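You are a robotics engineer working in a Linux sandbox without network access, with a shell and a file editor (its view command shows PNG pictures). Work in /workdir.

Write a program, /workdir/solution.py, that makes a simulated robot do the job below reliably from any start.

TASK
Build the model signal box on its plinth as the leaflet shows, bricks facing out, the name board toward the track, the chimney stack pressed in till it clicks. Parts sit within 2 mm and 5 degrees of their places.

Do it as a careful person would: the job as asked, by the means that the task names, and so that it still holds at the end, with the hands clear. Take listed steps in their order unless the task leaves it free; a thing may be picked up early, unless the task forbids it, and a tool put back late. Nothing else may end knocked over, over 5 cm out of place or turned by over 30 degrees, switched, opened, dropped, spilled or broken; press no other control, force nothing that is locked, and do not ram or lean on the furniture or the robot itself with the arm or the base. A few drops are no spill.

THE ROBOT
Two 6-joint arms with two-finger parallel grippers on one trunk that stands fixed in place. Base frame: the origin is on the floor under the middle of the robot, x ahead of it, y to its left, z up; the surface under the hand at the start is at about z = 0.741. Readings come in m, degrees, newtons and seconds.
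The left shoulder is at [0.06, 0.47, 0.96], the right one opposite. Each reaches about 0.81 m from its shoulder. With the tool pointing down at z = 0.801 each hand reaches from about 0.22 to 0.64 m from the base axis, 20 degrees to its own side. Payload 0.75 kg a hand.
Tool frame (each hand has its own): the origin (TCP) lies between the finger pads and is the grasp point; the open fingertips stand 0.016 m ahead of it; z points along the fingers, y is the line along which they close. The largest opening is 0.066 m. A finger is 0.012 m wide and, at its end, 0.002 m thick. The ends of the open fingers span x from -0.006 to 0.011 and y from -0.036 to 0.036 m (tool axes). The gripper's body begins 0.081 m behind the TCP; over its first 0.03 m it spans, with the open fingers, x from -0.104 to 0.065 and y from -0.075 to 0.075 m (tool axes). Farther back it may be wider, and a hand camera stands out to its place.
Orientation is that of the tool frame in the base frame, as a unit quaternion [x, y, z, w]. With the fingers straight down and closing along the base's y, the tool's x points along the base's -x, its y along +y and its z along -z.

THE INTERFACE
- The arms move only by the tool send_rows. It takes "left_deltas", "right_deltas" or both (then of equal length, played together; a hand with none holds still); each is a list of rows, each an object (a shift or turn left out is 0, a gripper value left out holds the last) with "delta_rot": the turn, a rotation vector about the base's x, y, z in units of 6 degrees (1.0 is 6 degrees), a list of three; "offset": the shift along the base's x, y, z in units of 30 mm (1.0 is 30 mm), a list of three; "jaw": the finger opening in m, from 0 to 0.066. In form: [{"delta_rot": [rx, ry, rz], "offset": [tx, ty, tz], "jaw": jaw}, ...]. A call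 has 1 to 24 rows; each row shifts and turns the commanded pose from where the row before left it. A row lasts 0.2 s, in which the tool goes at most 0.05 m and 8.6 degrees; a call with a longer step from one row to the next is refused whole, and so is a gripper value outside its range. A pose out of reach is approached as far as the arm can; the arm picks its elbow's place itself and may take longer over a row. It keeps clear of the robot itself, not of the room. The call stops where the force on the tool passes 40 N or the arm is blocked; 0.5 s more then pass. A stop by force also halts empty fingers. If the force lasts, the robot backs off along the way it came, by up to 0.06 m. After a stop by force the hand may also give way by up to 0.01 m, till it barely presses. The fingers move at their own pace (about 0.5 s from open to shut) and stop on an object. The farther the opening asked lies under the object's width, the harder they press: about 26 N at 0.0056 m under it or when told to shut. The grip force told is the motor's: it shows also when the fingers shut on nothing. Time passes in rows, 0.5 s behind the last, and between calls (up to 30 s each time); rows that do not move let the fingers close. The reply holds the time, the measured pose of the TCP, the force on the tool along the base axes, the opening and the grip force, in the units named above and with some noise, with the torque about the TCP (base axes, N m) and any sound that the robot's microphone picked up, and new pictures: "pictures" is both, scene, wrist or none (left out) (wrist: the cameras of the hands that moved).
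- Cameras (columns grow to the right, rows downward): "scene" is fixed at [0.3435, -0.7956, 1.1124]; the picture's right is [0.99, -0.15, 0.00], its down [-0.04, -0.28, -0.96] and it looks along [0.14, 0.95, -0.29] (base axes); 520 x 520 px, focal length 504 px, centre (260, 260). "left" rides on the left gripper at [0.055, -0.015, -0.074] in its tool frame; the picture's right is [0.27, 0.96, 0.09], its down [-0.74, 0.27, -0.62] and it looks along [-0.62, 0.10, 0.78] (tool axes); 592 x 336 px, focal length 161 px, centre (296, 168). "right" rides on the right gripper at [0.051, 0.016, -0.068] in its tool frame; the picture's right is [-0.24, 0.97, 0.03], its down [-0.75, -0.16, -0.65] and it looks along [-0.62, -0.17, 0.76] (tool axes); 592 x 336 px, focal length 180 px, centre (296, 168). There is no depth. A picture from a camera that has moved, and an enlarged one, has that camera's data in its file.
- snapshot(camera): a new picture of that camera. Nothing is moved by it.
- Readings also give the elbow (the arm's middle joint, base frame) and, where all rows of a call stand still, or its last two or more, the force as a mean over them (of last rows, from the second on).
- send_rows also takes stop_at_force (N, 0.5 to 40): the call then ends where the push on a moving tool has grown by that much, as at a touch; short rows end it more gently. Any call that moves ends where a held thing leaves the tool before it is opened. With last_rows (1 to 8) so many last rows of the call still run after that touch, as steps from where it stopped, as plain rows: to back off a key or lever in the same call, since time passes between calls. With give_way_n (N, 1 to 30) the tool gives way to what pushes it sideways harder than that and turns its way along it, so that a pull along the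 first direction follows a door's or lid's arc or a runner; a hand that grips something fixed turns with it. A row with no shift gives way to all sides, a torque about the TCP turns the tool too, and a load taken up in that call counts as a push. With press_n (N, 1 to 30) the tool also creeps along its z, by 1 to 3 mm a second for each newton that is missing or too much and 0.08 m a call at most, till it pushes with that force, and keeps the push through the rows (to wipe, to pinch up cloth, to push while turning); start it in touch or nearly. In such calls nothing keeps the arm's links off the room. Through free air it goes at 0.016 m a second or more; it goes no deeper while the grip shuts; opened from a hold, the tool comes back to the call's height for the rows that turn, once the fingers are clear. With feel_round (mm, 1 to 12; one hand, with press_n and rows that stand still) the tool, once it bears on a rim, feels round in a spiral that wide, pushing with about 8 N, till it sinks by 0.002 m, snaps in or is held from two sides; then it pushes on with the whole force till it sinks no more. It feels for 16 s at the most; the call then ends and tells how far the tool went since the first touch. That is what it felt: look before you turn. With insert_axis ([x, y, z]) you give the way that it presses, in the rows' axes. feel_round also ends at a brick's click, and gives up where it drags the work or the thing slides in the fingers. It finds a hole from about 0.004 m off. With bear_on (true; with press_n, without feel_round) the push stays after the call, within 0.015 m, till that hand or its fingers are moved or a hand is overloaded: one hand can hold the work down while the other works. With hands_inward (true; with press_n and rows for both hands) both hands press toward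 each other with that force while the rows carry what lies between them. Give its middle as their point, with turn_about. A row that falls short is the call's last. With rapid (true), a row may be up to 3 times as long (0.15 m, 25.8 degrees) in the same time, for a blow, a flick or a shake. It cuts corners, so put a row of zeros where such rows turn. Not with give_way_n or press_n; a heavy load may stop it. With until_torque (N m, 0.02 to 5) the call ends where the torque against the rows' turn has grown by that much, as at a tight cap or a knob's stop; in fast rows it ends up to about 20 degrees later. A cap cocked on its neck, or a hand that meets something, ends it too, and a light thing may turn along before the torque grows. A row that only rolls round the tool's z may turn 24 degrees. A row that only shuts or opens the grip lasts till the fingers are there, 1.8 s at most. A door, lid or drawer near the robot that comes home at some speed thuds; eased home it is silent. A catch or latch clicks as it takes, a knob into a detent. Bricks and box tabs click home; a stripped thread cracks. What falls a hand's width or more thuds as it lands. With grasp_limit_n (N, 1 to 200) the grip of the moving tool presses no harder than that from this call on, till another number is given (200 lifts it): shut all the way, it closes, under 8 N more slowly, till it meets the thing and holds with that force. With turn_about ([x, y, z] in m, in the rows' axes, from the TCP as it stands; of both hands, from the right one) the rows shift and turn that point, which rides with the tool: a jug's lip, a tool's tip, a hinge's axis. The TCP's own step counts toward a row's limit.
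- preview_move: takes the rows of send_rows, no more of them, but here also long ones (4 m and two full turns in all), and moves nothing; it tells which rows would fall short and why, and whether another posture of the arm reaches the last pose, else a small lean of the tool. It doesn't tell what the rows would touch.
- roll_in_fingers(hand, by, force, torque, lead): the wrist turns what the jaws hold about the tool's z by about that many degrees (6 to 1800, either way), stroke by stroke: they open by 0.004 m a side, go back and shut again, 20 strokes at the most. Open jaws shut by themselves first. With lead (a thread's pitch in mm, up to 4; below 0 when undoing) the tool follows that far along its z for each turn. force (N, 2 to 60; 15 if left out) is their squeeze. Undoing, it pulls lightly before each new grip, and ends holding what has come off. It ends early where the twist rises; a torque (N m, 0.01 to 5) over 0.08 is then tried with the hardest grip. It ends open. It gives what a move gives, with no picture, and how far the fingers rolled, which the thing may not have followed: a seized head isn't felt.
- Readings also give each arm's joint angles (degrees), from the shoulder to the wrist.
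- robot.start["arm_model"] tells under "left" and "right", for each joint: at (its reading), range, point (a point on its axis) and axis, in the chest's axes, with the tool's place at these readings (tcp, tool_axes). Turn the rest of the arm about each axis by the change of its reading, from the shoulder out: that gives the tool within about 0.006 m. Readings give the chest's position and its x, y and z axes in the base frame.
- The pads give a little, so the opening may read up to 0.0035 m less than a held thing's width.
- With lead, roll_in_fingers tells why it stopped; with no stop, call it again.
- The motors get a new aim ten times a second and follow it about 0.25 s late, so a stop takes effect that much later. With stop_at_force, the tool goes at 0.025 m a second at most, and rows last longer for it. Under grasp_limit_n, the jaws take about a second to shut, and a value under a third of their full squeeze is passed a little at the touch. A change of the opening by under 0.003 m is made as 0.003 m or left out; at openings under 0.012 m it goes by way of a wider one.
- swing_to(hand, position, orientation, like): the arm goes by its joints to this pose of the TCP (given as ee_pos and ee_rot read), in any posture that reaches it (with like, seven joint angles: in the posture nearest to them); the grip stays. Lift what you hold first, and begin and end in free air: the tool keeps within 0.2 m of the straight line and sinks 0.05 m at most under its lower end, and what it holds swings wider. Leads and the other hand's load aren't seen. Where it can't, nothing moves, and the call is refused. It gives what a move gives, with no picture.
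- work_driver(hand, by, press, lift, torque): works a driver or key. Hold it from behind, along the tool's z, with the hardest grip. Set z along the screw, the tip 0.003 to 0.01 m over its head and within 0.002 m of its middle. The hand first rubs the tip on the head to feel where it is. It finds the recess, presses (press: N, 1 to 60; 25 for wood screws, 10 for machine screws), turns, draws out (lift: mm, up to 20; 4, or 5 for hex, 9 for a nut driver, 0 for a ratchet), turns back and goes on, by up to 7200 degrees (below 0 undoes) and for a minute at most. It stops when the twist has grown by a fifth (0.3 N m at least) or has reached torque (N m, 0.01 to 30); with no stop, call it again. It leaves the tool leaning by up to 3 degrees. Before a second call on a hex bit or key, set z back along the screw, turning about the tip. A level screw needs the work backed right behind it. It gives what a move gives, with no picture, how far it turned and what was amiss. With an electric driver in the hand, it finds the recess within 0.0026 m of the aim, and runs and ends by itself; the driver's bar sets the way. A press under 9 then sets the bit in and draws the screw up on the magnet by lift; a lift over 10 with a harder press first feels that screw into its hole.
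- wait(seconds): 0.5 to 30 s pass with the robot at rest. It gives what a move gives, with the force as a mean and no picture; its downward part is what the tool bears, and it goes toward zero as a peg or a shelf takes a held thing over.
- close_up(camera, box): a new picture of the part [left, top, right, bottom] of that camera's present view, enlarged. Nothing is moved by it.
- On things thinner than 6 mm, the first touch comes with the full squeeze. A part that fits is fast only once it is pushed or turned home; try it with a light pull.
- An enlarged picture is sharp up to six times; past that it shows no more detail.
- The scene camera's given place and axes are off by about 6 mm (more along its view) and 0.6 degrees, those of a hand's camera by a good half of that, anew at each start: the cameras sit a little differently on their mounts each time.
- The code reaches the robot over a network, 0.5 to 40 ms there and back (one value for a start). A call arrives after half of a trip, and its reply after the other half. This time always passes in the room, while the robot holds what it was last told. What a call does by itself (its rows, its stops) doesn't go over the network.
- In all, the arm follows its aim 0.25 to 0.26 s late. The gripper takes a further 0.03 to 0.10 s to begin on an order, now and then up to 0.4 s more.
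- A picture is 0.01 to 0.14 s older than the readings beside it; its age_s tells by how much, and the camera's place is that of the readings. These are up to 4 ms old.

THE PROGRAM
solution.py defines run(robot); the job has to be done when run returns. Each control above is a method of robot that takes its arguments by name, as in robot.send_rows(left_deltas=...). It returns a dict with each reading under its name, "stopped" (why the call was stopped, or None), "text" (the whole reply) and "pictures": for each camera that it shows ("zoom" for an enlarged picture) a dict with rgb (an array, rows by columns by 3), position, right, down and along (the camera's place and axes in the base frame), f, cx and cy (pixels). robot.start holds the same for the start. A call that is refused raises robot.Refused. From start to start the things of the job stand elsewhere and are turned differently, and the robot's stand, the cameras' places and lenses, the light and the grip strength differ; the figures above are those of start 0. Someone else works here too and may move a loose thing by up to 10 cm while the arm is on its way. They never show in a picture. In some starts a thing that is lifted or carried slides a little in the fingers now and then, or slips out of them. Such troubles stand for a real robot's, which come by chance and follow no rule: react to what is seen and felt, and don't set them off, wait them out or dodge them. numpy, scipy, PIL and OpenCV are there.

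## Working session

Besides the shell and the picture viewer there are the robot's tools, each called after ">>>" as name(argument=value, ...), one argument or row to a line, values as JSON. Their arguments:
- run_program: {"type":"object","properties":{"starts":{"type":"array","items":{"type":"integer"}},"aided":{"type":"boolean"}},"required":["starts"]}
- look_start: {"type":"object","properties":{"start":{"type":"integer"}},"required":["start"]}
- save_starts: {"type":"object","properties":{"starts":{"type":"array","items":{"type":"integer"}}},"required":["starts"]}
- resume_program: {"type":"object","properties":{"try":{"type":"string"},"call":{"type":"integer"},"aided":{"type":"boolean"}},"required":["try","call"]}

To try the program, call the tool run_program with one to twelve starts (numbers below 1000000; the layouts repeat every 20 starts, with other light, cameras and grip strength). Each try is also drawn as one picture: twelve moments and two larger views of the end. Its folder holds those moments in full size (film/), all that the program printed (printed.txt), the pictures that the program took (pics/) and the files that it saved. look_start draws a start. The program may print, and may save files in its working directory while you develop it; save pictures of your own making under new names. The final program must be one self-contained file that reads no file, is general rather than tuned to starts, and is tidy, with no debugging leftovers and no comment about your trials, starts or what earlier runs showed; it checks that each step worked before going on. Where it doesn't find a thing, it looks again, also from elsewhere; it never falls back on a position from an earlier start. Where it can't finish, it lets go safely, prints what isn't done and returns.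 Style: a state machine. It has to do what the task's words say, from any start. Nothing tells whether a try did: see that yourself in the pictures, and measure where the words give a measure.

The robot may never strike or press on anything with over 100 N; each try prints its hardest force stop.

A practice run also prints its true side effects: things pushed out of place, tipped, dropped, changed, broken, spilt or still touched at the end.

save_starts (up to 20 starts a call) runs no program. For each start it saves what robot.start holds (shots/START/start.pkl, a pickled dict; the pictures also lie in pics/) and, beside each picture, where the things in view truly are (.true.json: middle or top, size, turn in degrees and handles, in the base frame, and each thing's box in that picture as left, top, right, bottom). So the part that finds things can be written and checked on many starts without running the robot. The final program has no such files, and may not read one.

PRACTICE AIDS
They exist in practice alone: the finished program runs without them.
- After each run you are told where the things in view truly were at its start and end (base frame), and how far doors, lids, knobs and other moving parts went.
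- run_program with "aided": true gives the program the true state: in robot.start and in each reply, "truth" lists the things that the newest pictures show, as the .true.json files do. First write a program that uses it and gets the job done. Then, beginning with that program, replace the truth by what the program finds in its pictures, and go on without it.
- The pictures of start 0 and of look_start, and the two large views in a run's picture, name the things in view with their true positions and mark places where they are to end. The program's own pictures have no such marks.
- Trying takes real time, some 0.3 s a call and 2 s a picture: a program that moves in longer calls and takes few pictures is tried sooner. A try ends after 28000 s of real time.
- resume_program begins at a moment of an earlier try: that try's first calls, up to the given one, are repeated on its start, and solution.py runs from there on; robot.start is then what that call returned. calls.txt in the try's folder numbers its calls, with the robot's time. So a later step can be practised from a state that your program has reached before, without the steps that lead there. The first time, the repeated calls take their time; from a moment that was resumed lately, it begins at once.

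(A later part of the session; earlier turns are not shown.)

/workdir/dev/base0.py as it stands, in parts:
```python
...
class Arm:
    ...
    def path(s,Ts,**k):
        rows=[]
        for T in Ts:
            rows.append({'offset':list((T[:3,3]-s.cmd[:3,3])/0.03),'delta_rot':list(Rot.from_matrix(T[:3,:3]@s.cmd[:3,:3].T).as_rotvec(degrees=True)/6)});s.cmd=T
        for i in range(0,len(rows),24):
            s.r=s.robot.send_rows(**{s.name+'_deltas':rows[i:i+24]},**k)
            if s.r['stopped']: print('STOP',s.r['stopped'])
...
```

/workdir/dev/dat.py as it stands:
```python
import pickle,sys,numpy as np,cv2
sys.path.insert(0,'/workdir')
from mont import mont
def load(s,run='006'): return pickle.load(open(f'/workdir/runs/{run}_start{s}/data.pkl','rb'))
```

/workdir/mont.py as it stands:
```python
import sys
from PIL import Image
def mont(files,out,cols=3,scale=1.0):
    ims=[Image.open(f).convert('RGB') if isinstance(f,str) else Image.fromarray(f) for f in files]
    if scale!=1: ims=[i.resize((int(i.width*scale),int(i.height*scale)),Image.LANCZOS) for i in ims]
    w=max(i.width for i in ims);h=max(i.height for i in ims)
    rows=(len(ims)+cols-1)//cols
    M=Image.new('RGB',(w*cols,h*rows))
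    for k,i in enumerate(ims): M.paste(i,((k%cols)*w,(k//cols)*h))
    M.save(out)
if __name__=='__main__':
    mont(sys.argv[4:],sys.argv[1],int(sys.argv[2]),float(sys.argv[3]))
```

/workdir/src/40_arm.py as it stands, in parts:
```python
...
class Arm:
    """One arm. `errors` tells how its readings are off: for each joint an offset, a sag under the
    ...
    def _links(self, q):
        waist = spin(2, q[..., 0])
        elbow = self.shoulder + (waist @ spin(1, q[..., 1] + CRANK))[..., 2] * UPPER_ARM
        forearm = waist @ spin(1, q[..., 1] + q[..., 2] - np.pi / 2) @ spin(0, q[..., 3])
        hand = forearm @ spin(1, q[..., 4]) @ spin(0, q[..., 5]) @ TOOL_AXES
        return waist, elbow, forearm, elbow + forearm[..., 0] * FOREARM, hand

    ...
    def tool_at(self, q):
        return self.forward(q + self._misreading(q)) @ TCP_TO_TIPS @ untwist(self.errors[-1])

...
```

```bash
cd /workdir && cat src/60_plan.py dev/lib.py dev/common.py dev/t9.py
```

```text
# ---------------------------------------------------------------------------------------------
# Planning how to move a part
# ---------------------------------------------------------------------------------------------

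@functools.cache
def resting_turns(name):
    """The orientations in which a part rests on a level top, the upright one first."""
    shape = full_size(name)
    planes, centre = ConvexHull(shape.corners).equations, shape.points.mean(0)
    turns = [np.eye(4)]
    for side in PARTS[name].rests:
        near = planes[planes[:, :3] @ unit(side) > 0.85]
        under = near[np.argmax((near[:, :3] @ centre + near[:, 3]) / (near[:, :3] @ unit(side)))]
        turns.append(pose(Rotation.align_vectors(-Z, under[:3] + 1e-6 * Y)[0].as_matrix()))
    return turns


def entry_pose(name, scale, seat, corner):
    """A part's pose with one corner of its foot dipped to the level of the seat's rim, a little
    inside the seat's own corner; and the place of that corner of the foot."""
    part = PARTS[name]
    sides = np.array([*corner, 0])
    low = sides * (*part.foot, 0) * scale
    tilt = rot(np.radians([-corner[1] * part.tilt[1], corner[0] * part.tilt[0], 0]))
    T = seat @ shift(Z * part.depth * scale - sides * (*part.inset, 0)) @ about(low, tilt)
    return T, apply(T, low)


@dataclasses.dataclass
class Plan:
    """One carry of a part: to its seat or, with no corner, to a place from where that can be done."""

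    cost: float
    arm: Arm
    grasp: np.ndarray    # the tool's pose on the part
    width: float
    pick: np.ndarray     # the tool's pose as it takes the part
    opening: float       # of the fingers as they come down round the part
    goal: np.ndarray
    fold: np.ndarray = None    # which of its like turns the part takes in its seat
    corner: tuple = None


class Planner:
    """Finds the arm and the grasp with which a part can be both picked up and put down."""

    GAPS = ((12, 0.0), (7, 0.4), (4, 1.5))   # room beside each open finger, and what it costs
    CANTS = (0, 6, -6, 12, -12, 18, -18, 26, -26)
    RELEASE = 5.0                            # by how much the fingers open to let go

    def __init__(self, site, arms, name):
        self.site, self.arms, self.name, self.part = site, list(arms), name, PARTS[name]
        self.shape = site.shapes[name]
        self.relief = site.relief(but=name)
        self.grasps, self.widths, self.costs = (np.array(c) for c in zip(*self._grasps()))
        self.seatings = {arm: self.seating(arm, self.grasps, self.widths) for arm in self.arms}

    def _grasps(self):
        scale = self.site.scale
        for kind, (axis, width, places) in enumerate(self.part.grips):
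            inner = finger_points(width * scale + 2.4)
            for (rank, place), bite, sign, degrees in itertools.product(
                    enumerate(places), (6, 4, 2), (1, -1), np.arange(0, 360, 7.5)):
                along = rot(axis * np.radians(degrees)) @ (X if axis[2] else -Z)
                grasp = pose(np.array([np.cross(sign * axis, along), sign * axis, along]).T,
                             np.multiply(place, scale) + bite * along)
                tips = np.abs(grasp[:3, 3] - self.shape.middle) - (self.shape.high - self.shape.low) / 2
                if tips[axis == 0].max() < -1.5 and self.shape.distance(apply(grasp, inner)).min() > 0:
                    yield grasp, width * scale, 0.1 * rank + 0.15 * (6 - bite) + 1.5 * (kind and self.part.folds == 1)

    @staticmethod
    def strain(arm, tools):
        """What it costs the arm to work at these poses; infinite where it can't."""
        lean = np.degrees(np.arccos(np.clip(-tools[..., 2, 2], -1, 1)))
        cost = np.full(lean.shape, np.inf)
        near = lean < 78
        leeway = np.minimum(arm.leeway(tools[near]), arm.leeway(shift(Z * 50) @ tools[near]) + 4)
        cost[near] = np.where(leeway > 0, (lean[near] / 40) ** 2 + 3 * np.exp(-leeway.clip(0) / 10), np.inf)
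        return cost

    def crowding(self, tools, openings):
        """What it costs to come down to these poses; infinite where the gripper would hit something."""
        hand, fingers = apply(tools, HAND_POINTS), apply(tools, finger_points(openings))
        cost = np.zeros(len(tools))
        for points, margin, height, price in ((hand, 8, 6, np.inf), (hand, 16, 20, 1), (fingers, 1, 0, np.inf),
                                              (fingers, 3, 0, 1.5), (fingers, 8, 0, 0.5)):
            cost[self.relief.headroom(points, margin).min(-1) < height] += price
        return cost

    def _canted(self, T, k, cant, openings):
        """The grasps with the tool leaning sideways, raised clear of the ground, and whether both
        fingers then still meet the part."""
        tools = T @ self.grasps[k] @ turn(X, cant)
        if not cant:
            return tools, np.ones(len(k), bool)
        tips = apply(tools, finger_points(openings)[:, np.tile(FINGER_POINTS[:, 2] == 0, 2)])
        tools[:, 2, 3] += np.clip(0.3 - self.relief.headroom(tips, 1).min(1), 0, 12)
        meets = np.ones(len(k), bool)
        for side in (1, -1):
            pads = [(x, -side * inward, -2.5) for x in (-4, 0, 4) for inward in (1, 3, 6)]
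            pads = apply(inv(T) @ tools, pads + np.multiply.outer(self.widths[k], side * Y / 2)[:, None])
            meets &= (self.shape.distance(pads.reshape(-1, 3)).reshape(-1, 9) < 0).any(1)
        return tools, meets

    def picking(self, arm, T, before, cants=(0,)):
        """Adds to the costs of the grasps that of taking or leaving the part at a pose. Also gives,
        for each grasp, the tool's pose there and the opening of the fingers."""
        level = T @ self.grasps
        costs, tools, openings = np.full(len(level), np.inf), level.copy(), np.zeros(len(level))
        usable = np.flatnonzero(np.isfinite(before) & (np.abs(level[:, 2, 1]) < 0.6))
        for cant in cants:
            base = (before[usable] + self.strain(arm, level[usable] @ turn(X, cant))
                    + 3 * np.abs(level[usable, 2, 1]) + abs(cant) / 5)
            k, base = usable[base < costs[usable]], base[base < costs[usable]]
            for gap, price in self.GAPS if len(k) else ():
                opening = np.minimum(self.widths[k] + 2 * gap, WIDE_OPEN)
                canted, meets = self._canted(T, k, cant, opening)
                total = base + price + self.crowding(canted, opening)
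                wins = meets & (total < costs[k])
                costs[k[wins]], tools[k[wins]], openings[k[wins]] = total[wins], canted[wins], opening[wins]
        return costs, tools, openings

    def seating(self, arm, grasps, widths):
        """For each grasp the cheapest way into the seat: its cost, fold, first corner and shortfall."""
        seat, part = self.site.seat(self.name), self.part
        costs, ways = np.full(len(grasps), np.inf), [None] * len(grasps)
        shortfalls = np.linspace(0, part.early, 4)
        for fold in (turn(Z, 360 * k / part.folds) for k in range(part.folds)):
            home = seat @ fold @ grasps
            strain = self.strain(arm, home)
            k = np.flatnonzero(np.isfinite(strain))
            ends = np.array([self.crowding(shift(Z * short) @ home[k], widths[k] + self.RELEASE) + short / part.early
                             for short in shortfalls])
            for corner in part.corners:
                tools = entry_pose(self.name, self.site.scale, seat, corner)[0] @ fold @ grasps[k]
                total = (strain[k] + self.strain(arm, tools) + self.crowding(tools, widths[k])) / 2 + ends.min(0)
                for i, cost, short in zip(k, total, shortfalls[ends.argmin(0)]):
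                    if cost < costs[i]:
                        costs[i], ways[i] = cost, (fold, corner, short)
        return costs, ways

    def direct(self, T, cants=(0,)):
        plans = []
        for arm, (seating, ways) in self.seatings.items():
            costs, tools, openings = self.picking(arm, T, self.costs + seating, cants)
            i = costs.argmin()
            if np.isfinite(costs[i]):
                fold, corner, _ = ways[i]
                plans.append(Plan(costs[i], arm, self.grasps[i], self.widths[i], tools[i], openings[i],
                                  self.site.seat(self.name) @ fold, fold, corner))
        return min(plans, key=lambda plan: plan.cost, default=None)

    def _free_poses(self):
        """Poses in which the part could be left on the bare board."""
        board, poses = self.site.board.shape, []
        spots = [apply(self.site.T, (x, y, 0)) for x in np.arange(board.low[0] + 30, board.high[0] - 20, 40)
                 for y in np.arange(board.low[1] + 22, board.high[1] - 15, 32)]
        for rest, yaw in itertools.product(resting_turns(self.name), range(0, 360, 30)):
            T = turn(Z, yaw) @ rest @ shift(-self.shape.middle)
            T = shift(-Z * apply(T, self.shape.corners)[:, 2].min()) @ T
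            shadow = apply(T, np.r_[self.shape.corners, self.shape.points[:40]]) * (1, 1, 0)
            for spot in spots:
                if self.relief.headroom(spot + shadow, 16).min() > -1 and self.relief.headroom(spot + shadow, 1).max() < 1:
                    poses.append(shift(spot) @ T)
        return np.array(poses)

    def relay(self, T):
        """The best carry to a place from which the part can be seated with another grasp."""
        poses = self._free_poses()
        picks = {arm: self.picking(arm, T, self.costs, self.CANTS) for arm in self.arms}

        def hope(arm, costs):
            k = np.flatnonzero(np.isfinite(costs))
            k = k[np.argsort(costs[k])]
            k = k[np.unique(self.grasps[k, :3, :3].round(3) + 0.0, axis=0, return_index=True)[1]]
            tools = poses[:, None] @ self.grasps[k]
            strain = np.where(np.abs(tools[..., 2, 1]) < 0.6, self.strain(arm, tools), np.inf)
            return (strain + costs[k]).min(1, initial=np.inf)

        hopes = (np.min([hope(arm, picks[arm][0]) for arm in self.arms], 0)
                 + np.min([hope(arm, self.costs + self.seatings[arm][0]) for arm in self.arms], 0))
        best = None
        for k in np.argsort(hopes)[:300]:
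            if hopes[k] >= (best.cost - 0.3 if best else np.inf):
                break
            if onward := self.direct(poses[k]):
                for arm, (before, tools, openings) in picks.items():
                    costs = self.picking(arm, poses[k], before)[0] + onward.cost
                    i = costs.argmin()
                    if costs[i] < (best.cost if best else np.inf):
                        best = Plan(costs[i], arm, self.grasps[i], self.widths[i], tools[i], openings[i], poses[k])
        return best

    def plan(self, T):
        direct = self.direct(T)
        if direct and direct.cost < 6:
            return direct
        relay = self.relay(T)
        return relay if relay and (not direct or relay.cost + 3 < direct.cost) else direct
import glob,sys,pickle,time,json,os
sys.path.insert(0,'/workdir')
from mont import mont
for f in sorted(glob.glob('/workdir/src/*.py')): exec(compile(open(f).read(),f,'exec'))
exec(open('/workdir/dev/common.py').read())

import pickle,time
np.set_printoptions(precision=2,suppress=True,linewidth=200)
TN={'floor':'socketed floor','stairs':'green stair unit','desk':'model desk','stove':'model stove','cabin':'glazed cabin','roof':'slate roof','chimney':'brick chimney stack','plinth':'signal box plinth','board':'signal box kit board'}
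def tpose(t): return pose(rot([0,0,np.radians(t['yaw'])]),[t['centre'][0]*1000,t['centre'][1]*1000,t['foot_top_z'][0]*1000])
def tw(T): return twist(T)*[1,1,1,57.3,57.3,57.3]
def draw(v,bs,sc=1,others=(),g=0.75):
    im=cv2.resize((255*(v.rgb/255.)**g).astype(np.uint8),None,fx=sc,fy=sc,interpolation=cv2.INTER_CUBIC)
    for i,b in enumerate(bs):
        o=Outline(v,b,(*v.blockers,*bs,*others),6)
        for p,d in zip(o.pixels,o.along): cv2.line(im,tuple((((p-d*.25+.5)*sc-.5)*16).astype(int)),tuple((((p+d*.25+.5)*sc-.5)*16).astype(int)),(0,255,255) if i else (255,0,255),1,cv2.LINE_AA,4)
    return im
def true_body(site,name,t):
    sh=site.shapes[name];c=np.array(t['centre'])*1000
    if t['tilt']<10: return Body(sh,shift(c)@turn(Z,t['yaw'])@shift(-sh.middle))
    if t['tilt']>50: return Body(sh,shift(c)@turn(Z,t['yaw'])@resting_turns(name)[1]@shift(-sh.middle))
    return Body(sh,shift(c)@turn(Z,t['yaw'])@shift(-sh.middle))
from lib import *
from dat import load
class R: pass
def mm(T): T=T.copy();T[:3,3]*=1000;return T
t=time.time();Site();print('shapes',time.time()-t)
ims=[]
for st in (0,7,13,18):
    o,tr=load(st);r=R();r.start=pickle.load(open(f'/workdir/shots/{st}/start.pkl','rb'))
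    site=Site();arms={n:Arm(r,n) for n in('left','right')};cams=Cameras(r,site,arms)
    def get(p,T=None):
        r.close_up=lambda **k:{'pictures':{'zoom':p}}
        if p['cam']!='scene': a=arms[p['cam']];a.q=a.inverse(mm(p['read']));a.opening=p['jaw']*1000
        return cams.window(p['cam'],np.zeros(2),1,T)
    for a in arms.values(): a.q=a.inverse(shift((300,330*a.side,1080))@DOWN)
    t=time.time();v=get(o[0])
    for reach,step,yaws,zs in ((240,12,range(-30,31,4),(0,)),(24,4,range(-4,5),(-16,0,16))):
        sc,T=scan([v],[site.board.shape,site.plinth.shape],[site.T@turn(Z,a)@shift(Z*z) for a in yaws for z in zs],square(X,Y,reach,step),step)[0]
        site.place(T,site.scale);cams.prepare(v)
    f=Fit([v],[site.board,site.plinth],[],site.T,[20,20,20,1,1,3]);T=f.motion@site.T
    print(st,sc,f.share,tw(inv(tpose(tr[TN['plinth']]))@T),time.time()-t)
    site.place(shift(T[:3,3])@turn(Z,np.degrees(np.arctan2(T[1,0],T[0,0]))),site.scale)
    ims.append(draw(v,[Body(site.plinth.shape,T),Body(site.board.shape,T)],.65))
    cal=Calibration(site,arms.values())
    for n,a in arms.items():
        t=time.time();v=get([p for p in o if p['tag']=='tips' and p['cam']==n][0]);F=v.blockers;v.blockers=[];v.mask([])
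        g=np.array(list(itertools.product(np.arange(-10.5,11,1.5),repeat=3)))
        d=g[sum(sweep([v],b,g,1.5) for b in F).argmax()]
        f=Fit([v],[Body(b.shape,shift(d)@b.T) for b in F],[],v.T,[3,3,3,.3,.3,.3],(8,6,4,3,2,2))
        new=inv(v.T)@f.motion@shift(d)@v.T@a.camera_to_tool;print('  fingers',f.share,inv(new)[:3,3]-inv(a.camera_to_tool)[:3,3],angle(new,a.camera_to_tool),time.time()-t);a.camera_to_tool=new
        out=[];t=time.time()
        for i,p in enumerate(o):
            if p['tag']=='wide' and p['cam']==n:
                v=get(p);T0=v.T;k=len(cal.sightings[a]);B=[site.plinth,site.board]
                if k<4: cams.home_in(v,60 if k<1 else 30,8 if k<1 else 4,(-20,0,20) if k<1 else (0,))
                cams.register([v],B,(10,2));z=get(o[i+1],v.T);f=cams.register([v,z],B,(10,2),(3,2))
                e=tw(inv(T0)@v.T);out.append((f.share,np.linalg.norm(e[:3]),np.linalg.norm(e[3:])))
                if f.share>.55: cal.add(a,v.T,f.information)
        print(np.array(out).T,time.time()-t);print(np.degrees(a.errors[:12]),a.errors[12:15],tw(a.mount@untwist(a.errors[12:])@a.camera_to_tool))
    print('   plinth',tw(inv(tpose(tr[TN['plinth']]))@site.T),site.scale,tr[TN['board']]['size'][0]/.64)
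    pickle.dump(({a.name:(s,a.camera_to_tool) for a,s in cal.sightings.items()},tpose(tr[TN["plinth"]]),tr[TN["board"]]["size"][0]/.64),open(f"/tmp/sight{st}.pkl","wb"));ims.append(draw(v,B));ims.append(draw(z,B))
mont(ims,'/tmp/a.png',3,.85)
```

```bash
cd /workdir && cat dev/collect1.py dev/base0.py dev/truth.py dev/dat.py mont.py | head -230; ls shots/0 shots/0/pics runs; python -c "
import json
d=json.load(open('/workdir/shots/0/pics/000_scene.true.json'));print(json.dumps(d)[:3000])"
```

```text
def run(robot):
    rng=np.random.default_rng(1)
    L,Rr=Arm(robot,'left'),Arm(robot,'right')
    tr={t['name']:t for t in robot.start['truth']}
    out=[]
    def zoom(cam,box,tag,arm=None):
        p=dict(robot.close_up(camera=cam,box=[int(b) for b in box])['pictures']['zoom']);p.update(cam=cam,tag=tag)
        if arm: p.update(read=arm.read(),cmd=arm.cmd,q=arm.r[cam+'_joint angles'],jaw=arm.r[cam+'_grip_width'])
        out.append(p)
    for a in (L,Rr):
        print(np.degrees(ik(a.cmd,a.sg)),robot.start['arm_model'][a.name]['at'])
        a.park=ik(pose(DOWN,[0.3,-a.sg*0.33,1.08]),a.sg);a.joint(a.park)
    zoom('scene',[0,0,520,520],'all')
    for n,t in tr.items():
        if 'size' not in t or 'plug' in n or 'board' in n or 'leaf' in n: continue
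        p=robot.start['pictures']['scene'];c=np.linalg.inv(campose(p))@np.r_[t['centre'],1]
        u=c[:2]/c[2]*p['f']+260;h=max(44,max(t['size'])*0.55*p['f']/c[2])
        u=np.clip(u,h,520-h);zoom('scene',[u[0]-h,u[1]-h,u[0]+h,u[1]+h],n)
    pl=np.array(tr['signal box plinth']['centre'])
    for a in (L,Rr):
        k=0
        while k<NV:
            lean=rng.uniform(0,0.75);d=rng.uniform(0,6.28)
            R=Rot.from_rotvec([lean*np.cos(d),lean*np.sin(d),0]).as_matrix()@Rz(rng.uniform(-3.14,3.14))@DOWN
            T=a.look_pose(pl,R,rng.uniform(0.2,0.3));q=ik(T,a.sg)
            if q is None or T[2,3]<0.87 or T[0,3]>0.52 or abs(q[5])>2.9 or not 0.3<q[4]<2.1 or abs(q[3])>1.4: continue
            a.joint(q);k+=1
            zoom(a.name,[0,0,592,336],'wide',a);zoom(a.name,[180,0,412,132],'plinth',a)
        a.joint(ik(pose(DOWN,[pl[0],pl[1]-a.sg*0.25,0.92]),a.sg))
        for w in (0.066,0.04,0.02,0.0):
            a.jaw(w);zoom(a.name,[0,0,592,336],'fingers',a);zoom(a.name,[200,70,392,179],'tips',a)
        a.jaw(0.066)
        if a is Rr:
            for yaw in (0.3,0.4,0.5,0.6,0.7,0.8):
                q=ik(a.look_pose([pl[0]+0.385,pl[1]-0.01,0.87],Rz(yaw)@Ry(-0.95)@DOWN,0.45),a.sg)
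                if q is not None: break
            a.joint(q)
            zoom(a.name,[0,0,592,336],'leafwide',a)
            for y in (0,60):
                for x in (185,290): zoom(a.name,[x,y,x+120,y+68],'leaf',a)
        a.joint(a.park)
    pickle.dump((out,tr),open('data.pkl','wb'))
NV=24
import numpy as np, pickle, time
from scipy.spatial.transform import Rotation as Rot
np.set_printoptions(precision=2,suppress=True,linewidth=200)
def Rx(a): return Rot.from_rotvec([a,0,0]).as_matrix()
def Ry(a): return Rot.from_rotvec([0,a,0]).as_matrix()
def Rz(a): return Rot.from_rotvec([0,0,a]).as_matrix()
def pose(R=np.eye(3),p=(0,0,0)):
    T=np.eye(4);T[:3,:3]=R;T[:3,3]=p;return T
RT=np.array([[0,0,1],[0,1,0],[-1,0,0.]])
DOWN=np.diag([-1.,1,-1])
L1,L2,L3,A0=0.30585,0.3,0.1997,np.radians(11.23)
def fk(q,sg):
    R1=Rz(sg*q[0]);S=np.array([0.06,-sg*0.47,0.96])
    e=S+R1@Ry(q[1]+A0)@[0,0,L1]
    R3=R1@Ry(q[1]+q[2]-np.pi/2);w=e+R3[:,0]*L2
    R=R3@Rx(sg*q[3])@Ry(q[4])@Rx(sg*q[5])@RT
    return pose(R,w+R[:,2]*L3)
def ik(T,sg):
    S=np.array([0.06,-sg*0.47,0.96]);w=T[:3,3]-T[:3,2]*L3-S
    az=np.arctan2(w[1],w[0]);r=np.hypot(w[0],w[1]);d=np.linalg.norm(w)
    if d>L1+L2-0.012: return None
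    a=np.arctan2(r,w[2])-np.arccos((L1**2+d*d-L2**2)/(2*L1*d))
    b=np.pi-np.arccos((L1**2+L2**2-d*d)/(2*L1*L2))
    q2=a-A0;q3=b+A0
    M=(Rz(az)@Ry(q2+q3-np.pi/2)).T@T[:3,:3]@RT.T
    q5=np.arccos(M[0,0]);q4=np.arctan2(M[1,0],-M[2,0]);q6=np.arctan2(M[0,1],M[0,2])
    return np.array([sg*az,q2,q3,sg*q4,q5,sg*q6])
class Arm:
    def __init__(s,robot,name):
        s.robot,s.name=robot,name;s.sg=1 if name=='right' else -1
        s.r=robot.start;s.cmd=s.read()
        p=robot.start['pictures'][name];s.f=p['f']
        s.mount=np.linalg.inv(s.cmd)@campose(p)
    def read(s): return pose(Rot.from_quat(s.r[s.name+'_ee_rot']).as_matrix(),s.r[s.name+'_ee_pos'])
    def path(s,Ts,**k):
        rows=[]
        for T in Ts:
            rows.append({'offset':list((T[:3,3]-s.cmd[:3,3])/0.03),'delta_rot':list(Rot.from_matrix(T[:3,:3]@s.cmd[:3,:3].T).as_rotvec(degrees=True)/6)});s.cmd=T
        for i in range(0,len(rows),24):
            s.r=s.robot.send_rows(**{s.name+'_deltas':rows[i:i+24]},**k)
            if s.r['stopped']: print('STOP',s.r['stopped'])
    def joint(s,q):
        q0=ik(s.cmd,s.sg)
        for n in range(1,200):
            Ts=[s.cmd]+[fk(q0+(q-q0)*(i+1)/n,s.sg) for i in range(n)]
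            if all(np.linalg.norm(a[:3,3]-b[:3,3])<0.035 and Rot.from_matrix(a[:3,:3]@b[:3,:3].T).magnitude()<0.14 for a,b in zip(Ts,Ts[1:])): break
        s.path(Ts[1:])
    def jaw(s,w): s.r=s.robot.send_rows(**{s.name+'_deltas':[{'jaw':w}]})
    def look_pose(s,t,R,d,px=(296,60)):
        ray=np.array([(px[0]-296)/s.f,(px[1]-168)/s.f,1]);ray=s.mount[:3,:3]@ray/np.linalg.norm(ray)
        return pose(R,np.array(t)-R@(s.mount[:3,3]+d*ray))
def campose(p):
    R=np.array([p['right'],p['down'],p['along']]).T
    u,_,v=np.linalg.svd(R)
    return pose(u@v,p['position'])
import json,collections,numpy as np
TRUE=collections.defaultdict(dict)
for s in range(20):
    for c in ['scene','left','right']:
        for t in json.load(open(f'/workdir/shots/{s}/pics/000_{c}.true.json'))['things']:
            TRUE[t['name']][s]=t
if __name__=='__main__':
    sc={s:t['size'][0]/0.615 for s,t in TRUE['signal box kit board'].items()}
    for n,d in TRUE.items():
        if 'size' not in list(d.values())[0]: print(n,[t['centre'] for t in d.values()]);continue
        S=np.array([t['size'] for t in d.values()])*1000;k=np.array([sc[s] for s in d])[:,None]
        print(n,len(d),((S-0.5)/k).max(0).round(2),((S+0.5)/k).min(0).round(2))
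    for s,t in TRUE['signal box leaflet'].items(): print(s,t['centre'],t['yaw'],t['size'],t['tilt'],TRUE['signal box plinth'][s]['centre'],TRUE['signal box plinth'][s]['yaw'])
    for s in range(20):
        p=TRUE['signal box plinth'][s];b=TRUE['signal box kit board'][s];a=np.radians(p['yaw'])
        d=(np.array(b['centre'])-p['centre'])/sc[s]*1000
        print((round(d[0]*np.cos(a)+d[1]*np.sin(a),1).item(),round(-d[0]*np.sin(a)+d[1]*np.cos(a),1).item()),end='')
import pickle,sys,numpy as np,cv2
sys.path.insert(0,'/workdir')
from mont import mont
def load(s,run='006'): return pickle.load(open(f'/workdir/runs/{run}_start{s}/data.pkl','rb'))
import sys
from PIL import Image
def mont(files,out,cols=3,scale=1.0):
    ims=[Image.open(f).convert('RGB') if isinstance(f,str) else Image.fromarray(f) for f in files]
    if scale!=1: ims=[i.resize((int(i.width*scale),int(i.height*scale)),Image.LANCZOS) for i in ims]
    w=max(i.width for i in ims);h=max(i.height for i in ims)
    rows=(len(ims)+cols-1)//cols
    M=Image.new('RGB',(w*cols,h*rows))
    for k,i in enumerate(ims): M.paste(i,((k%cols)*w,(k//cols)*h))
    M.save(out)
if __name__=='__main__':
    mont(sys.argv[4:],sys.argv[1],int(sys.argv[2]),float(sys.argv[3]))
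runs:
002_start1
003_start0
004_start0
005_start0
005_start7
006_start0
006_start13
006_start18
006_start7
007_start1
007_start12
008_start0
008_start18
009_start0
010_start0
010_start7
011_start7

shots/0:
pics
start.pkl

shots/0/pics:
000_left.json
000_left.png
000_left.true.json
000_right.json
000_right.png
000_right.true.json
000_scene.json
000_scene.png
000_scene.true.json
{"time_s": 0.0, "things": [{"name": "two-window wall", "centre": [0.499, 0.246, 0.775], "size": [0.088, 0.005, 0.047], "yaw": -92.0, "tilt": 0, "foot_top_z": [0.752, 0.799], "box": [263, 245, 269, 278]}, {"name": "flue wall", "centre": [0.448, 0.242, 0.775], "size": [0.088, 0.008, 0.047], "yaw": -90.0, "tilt": 2, "foot_top_z": [0.751, 0.799], "box": [240, 247, 247, 270]}, {"name": "door wall", "centre": [0.371, 0.282, 0.775], "size": [0.03, 0.005, 0.047], "yaw": -90.0, "tilt": 0, "foot_top_z": [0.752, 0.799], "box": [205, 247, 208, 267]}, {"name": "one-window wall", "centre": [0.371, 0.202, 0.775], "size": [0.03, 0.005, 0.047], "yaw": -90.0, "tilt": 0, "foot_top_z": [0.752, 0.799], "box": [207, 258, 210, 284]}, {"name": "socketed floor", "centre": [0.55, 0.013, 0.759], "size": [0.105, 0.048, 0.016], "yaw": 7.0, "tilt": 0, "foot_top_z": [0.752, 0.767], "box": [282, 297, 347, 317]}, {"name": "lever frame", "centre": [0.606, -0.184, 0.764], "size": [0.046, 0.012, 0.035], "yaw": -4.0, "tilt": 20, "foot_top_z": [0.74, 0.789], "box": [366, 341, 402, 372]}, {"name": "model stove", "centre": [0.559, -0.237, 0.771], "size": [0.013, 0.013, 0.04], "yaw": 85.0, "tilt": 0, "foot_top_z": [0.752, 0.791], "box": [360, 359, 372, 388]}, {"name": "model desk", "centre": [0.282, -0.226, 0.753], "size": [0.02, 0.012, 0.025], "yaw": -4.0, "tilt": 0, "foot_top_z": [0.741, 0.765], "box": [145, 387, 163, 410]}, {"name": "glazed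 cabin", "centre": [0.33, -0.154, 0.776], "size": [0.103, 0.046, 0.05], "yaw": 83.0, "tilt": 0, "foot_top_z": [0.752, 0.801], "box": [167, 321, 211, 389]}, {"name": "slate roof", "centre": [0.446, -0.193, 0.768], "size": [0.113, 0.056, 0.033], "yaw": 78.0, "tilt": 0, "foot_top_z": [0.752, 0.784], "box": [253, 347, 297, 396]}, {"name": "green stair unit", "centre": [0.509, -0.269, 0.78], "size": [0.046, 0.016, 0.058], "yaw": 114.0, "tilt": 0, "foot_top_z": [0.752, 0.809], "box": [320, 365, 356, 414]}, {"name": "brick chimney stack", "centre": [0.553, -0.057, 0.758], "size": [0.014, 0.014, 0.033], "yaw": 103.0, "tilt": 87, "foot_top_z": [0.75, 0.766], "box": [318, 318, 332, 331]}, {"name": "signal box plinth", "centre": [0.403, 0.008, 0.782], "size": [0.189, 0.113, 0.062], "yaw": -90.0, "tilt": 0, "foot_top_z": [0.752, 0.813], "box": [198, 270, 274, 345]}, {"name": "signal box kit board", "centre": [0.446, 0.008, 0.751], "size": [0.637, 0.289, 0.02], "yaw": -90.0, "tilt": 0, "foot_top_z": [0.741, 0.76], "box": [168, 259, 412, 447]}]}
```

View /workdir/start0/pics/000_scene.png

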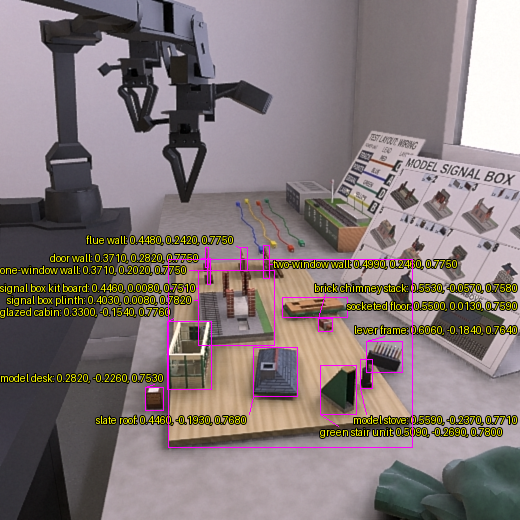

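```bash
cd /workdir && head -20 runs/011_start7/calls.txt | cut -c1-200; python - <<'E'
import pickle
s=pickle.load(open('/workdir/shots/0/start.pkl','rb'))
print(s.keys()); m=s['arm_model']['left']; print({k:v for k,v in m.items() if k in('at','range')}); print(s['text'][:600])
import sys; sys.path.insert(0,'dev')
from lib import *
class R: start=s
a=Arm(R,'right')
for q in ([25,-25,115,0,90,0],[0,-40,125,0,85,0],[0,-45,125,0,100,0],[-10,-45,130,0,80,0],[0,-50,140,0,60,0]):
    print(q,a.tool_at(np.radians(q))[:3,3],a._links(np.radians(q))[1])
import json
for k in range(20):
    p=pickle.load(open(f'/workdir/shots/{k}/start.pkl','rb'))['pictures']['scene'];print(k,np.round(p['position'],2),np.round(p['along'],2),round(p['f']),end=' | ')
E
```

```text
1 2.7 s send_rows
2 4.9 s send_rows
3 8.4 s send_rows
4 9.1 s send_rows
5 9.8 s send_rows
6 11.0 s send_rows
7 13.5 s send_rows
8 14.2 s send_rows
9 14.9 s send_rows
10 16.1 s send_rows
11 18.6 s send_rows
12 19.3 s send_rows
13 20.0 s send_rows
14 21.2 s send_rows
15 23.7 s send_rows
16 24.4 s send_rows
17 25.1 s send_rows
18 26.3 s send_rows
19 28.8 s send_rows
20 29.5 s send_rows
dict_keys(['stopped', 'text', 'clock', 'left_ee_pos', 'left_ee_rot', 'left_ft_force', 'left_ft_torque', 'left_grip_width', 'left_gripper_force', 'left_joint angles', 'left_elbow', 'right_ee_pos', 'right_ee_rot', 'right_ft_force', 'right_ft_torque', 'right_grip_width', 'right_gripper_force', 'right_joint angles', 'right_elbow', 'chest position', 'chest axes', 'pictures', 'arm_model'])
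{'at': [59.91, 10.6, 0.01, 71.88, 0.17, 98.53, 59.61], 'range': [[-175.0, 175.0], [-104.0, 70.0], [0.0, 0.0], [2.0, 178.0], [-175.0, 175.0], [-105.0, 126.0], [-175.0, 175.0]]}
clock: 0.0
left_ee_pos: [0.2642, 0.1169, 1.0834]
left_ee_rot: [0.003, 1.0, 0.007, -0.005]
left_ft_force: [-0.1, -0.8, 0.4]
left_ft_torque: [0.02, -0.03, -0.02]
left_grip_width: 0.066
left_gripper_force: 0.1
left_joint angles: [59.9, 10.6, 0.0, 71.9, 0.2, 98.5, 59.6]
left_elbow: [0.117, 0.3719, 1.244]
right_ee_pos: [0.3355, -0.1068, 1.0036]
right_ee_rot: [-0.002, 1.0, -0.006, -0.005]
right_ft_force: [0.4, -0.4, 0.4]
right_ft_torque: [-0.01, 0.01, 0.03]
right_grip_width: 0.066
right_gripper_force: 0.0
right_joint angles: [52.8, 20.3, 0.0, 73.0, 0.1, 87.6, 52.6]
right_elbow: [0.1559, -0.343, 1.22
[25, -25, 115, 0, 90, 0] [ 262.74 -375.46 1041.36] [  -5.98 -500.77 1257.06]
[0, -40, 125, 0, 85, 0] [ 245.66 -470.   1041.21] [ -87.2 -470.  1228.1]
[0, -45, 125, 0, 100, 0] [ 181.93 -470.   1050.64] [-110.01 -470.   1214.25]
[-10, -45, 130, 0, 80, 0] [ 238.54 -501.48 1031.14] [-107.43 -440.48 1214.25]
[0, -50, 140, 0, 60, 0] [ 273.3  -470.   1009.91] [-131.52 -470.   1198.46]
0 [ 0.34 -0.8   1.11] [ 0.14  0.95 -0.29] 504 | 1 [ 0.09 -0.7   1.14] [ 0.41  0.85 -0.34] 604 | 2 [0.57 0.83 1.05] [-0.21 -0.96 -0.19] 449 | 3 [ 0.12 -1.2   1.15] [ 0.23  0.94 -0.24] 714 | 4 [0.18 1.07 1.32] [ 0.26 -0.89 -0.38] 714 | 5 [ 0.28 -1.21  1.23] [ 0.1   0.96 -0.27] 704 | 6 [ 0.29 -0.81  1.18] [ 0.18  0.91 -0.38] 531 | 7 [0.27 1.1  1.19] [ 0.13 -0.96 -0.26] 714 | 8 [ 0.25 -0.77  1.19] [ 0.15  0.93 -0.35] 462 | 9 [ 0.06 -0.73  1.12] [ 0.46  0.83 -0.32] 622 | 10 [-0.18  0.38  1.26] [ 0.65 -0.62 -0.44] 509 | 11 [ 0.04 -0.86  1.05] [ 0.49  0.85 -0.18] 655 | 12 [0.21 1.11 1.24] [ 0.16 -0.94 -0.3 ] 714 | 13 [ 0.24 -0.75  1.1 ] [ 0.14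  0.96 -0.26] 463 | 14 [0.1  0.68 1.09] [ 0.45 -0.85 -0.26] 594 | 15 [ 0.09 -0.72  1.22] [ 0.38  0.83 -0.39] 646 | 16 [-0.18 -0.45  1.13] [ 0.7   0.66 -0.28] 492 | 17 [0.08 1.05 1.36] [ 0.29 -0.87 -0.41] 714 | 18 [0.11 0.96 1.13] [ 0.26 -0.91 -0.33] 655 | 19 [ 0.14 -0.78  1.19] [ 0.31  0.85 -0.43] 530 | 
```

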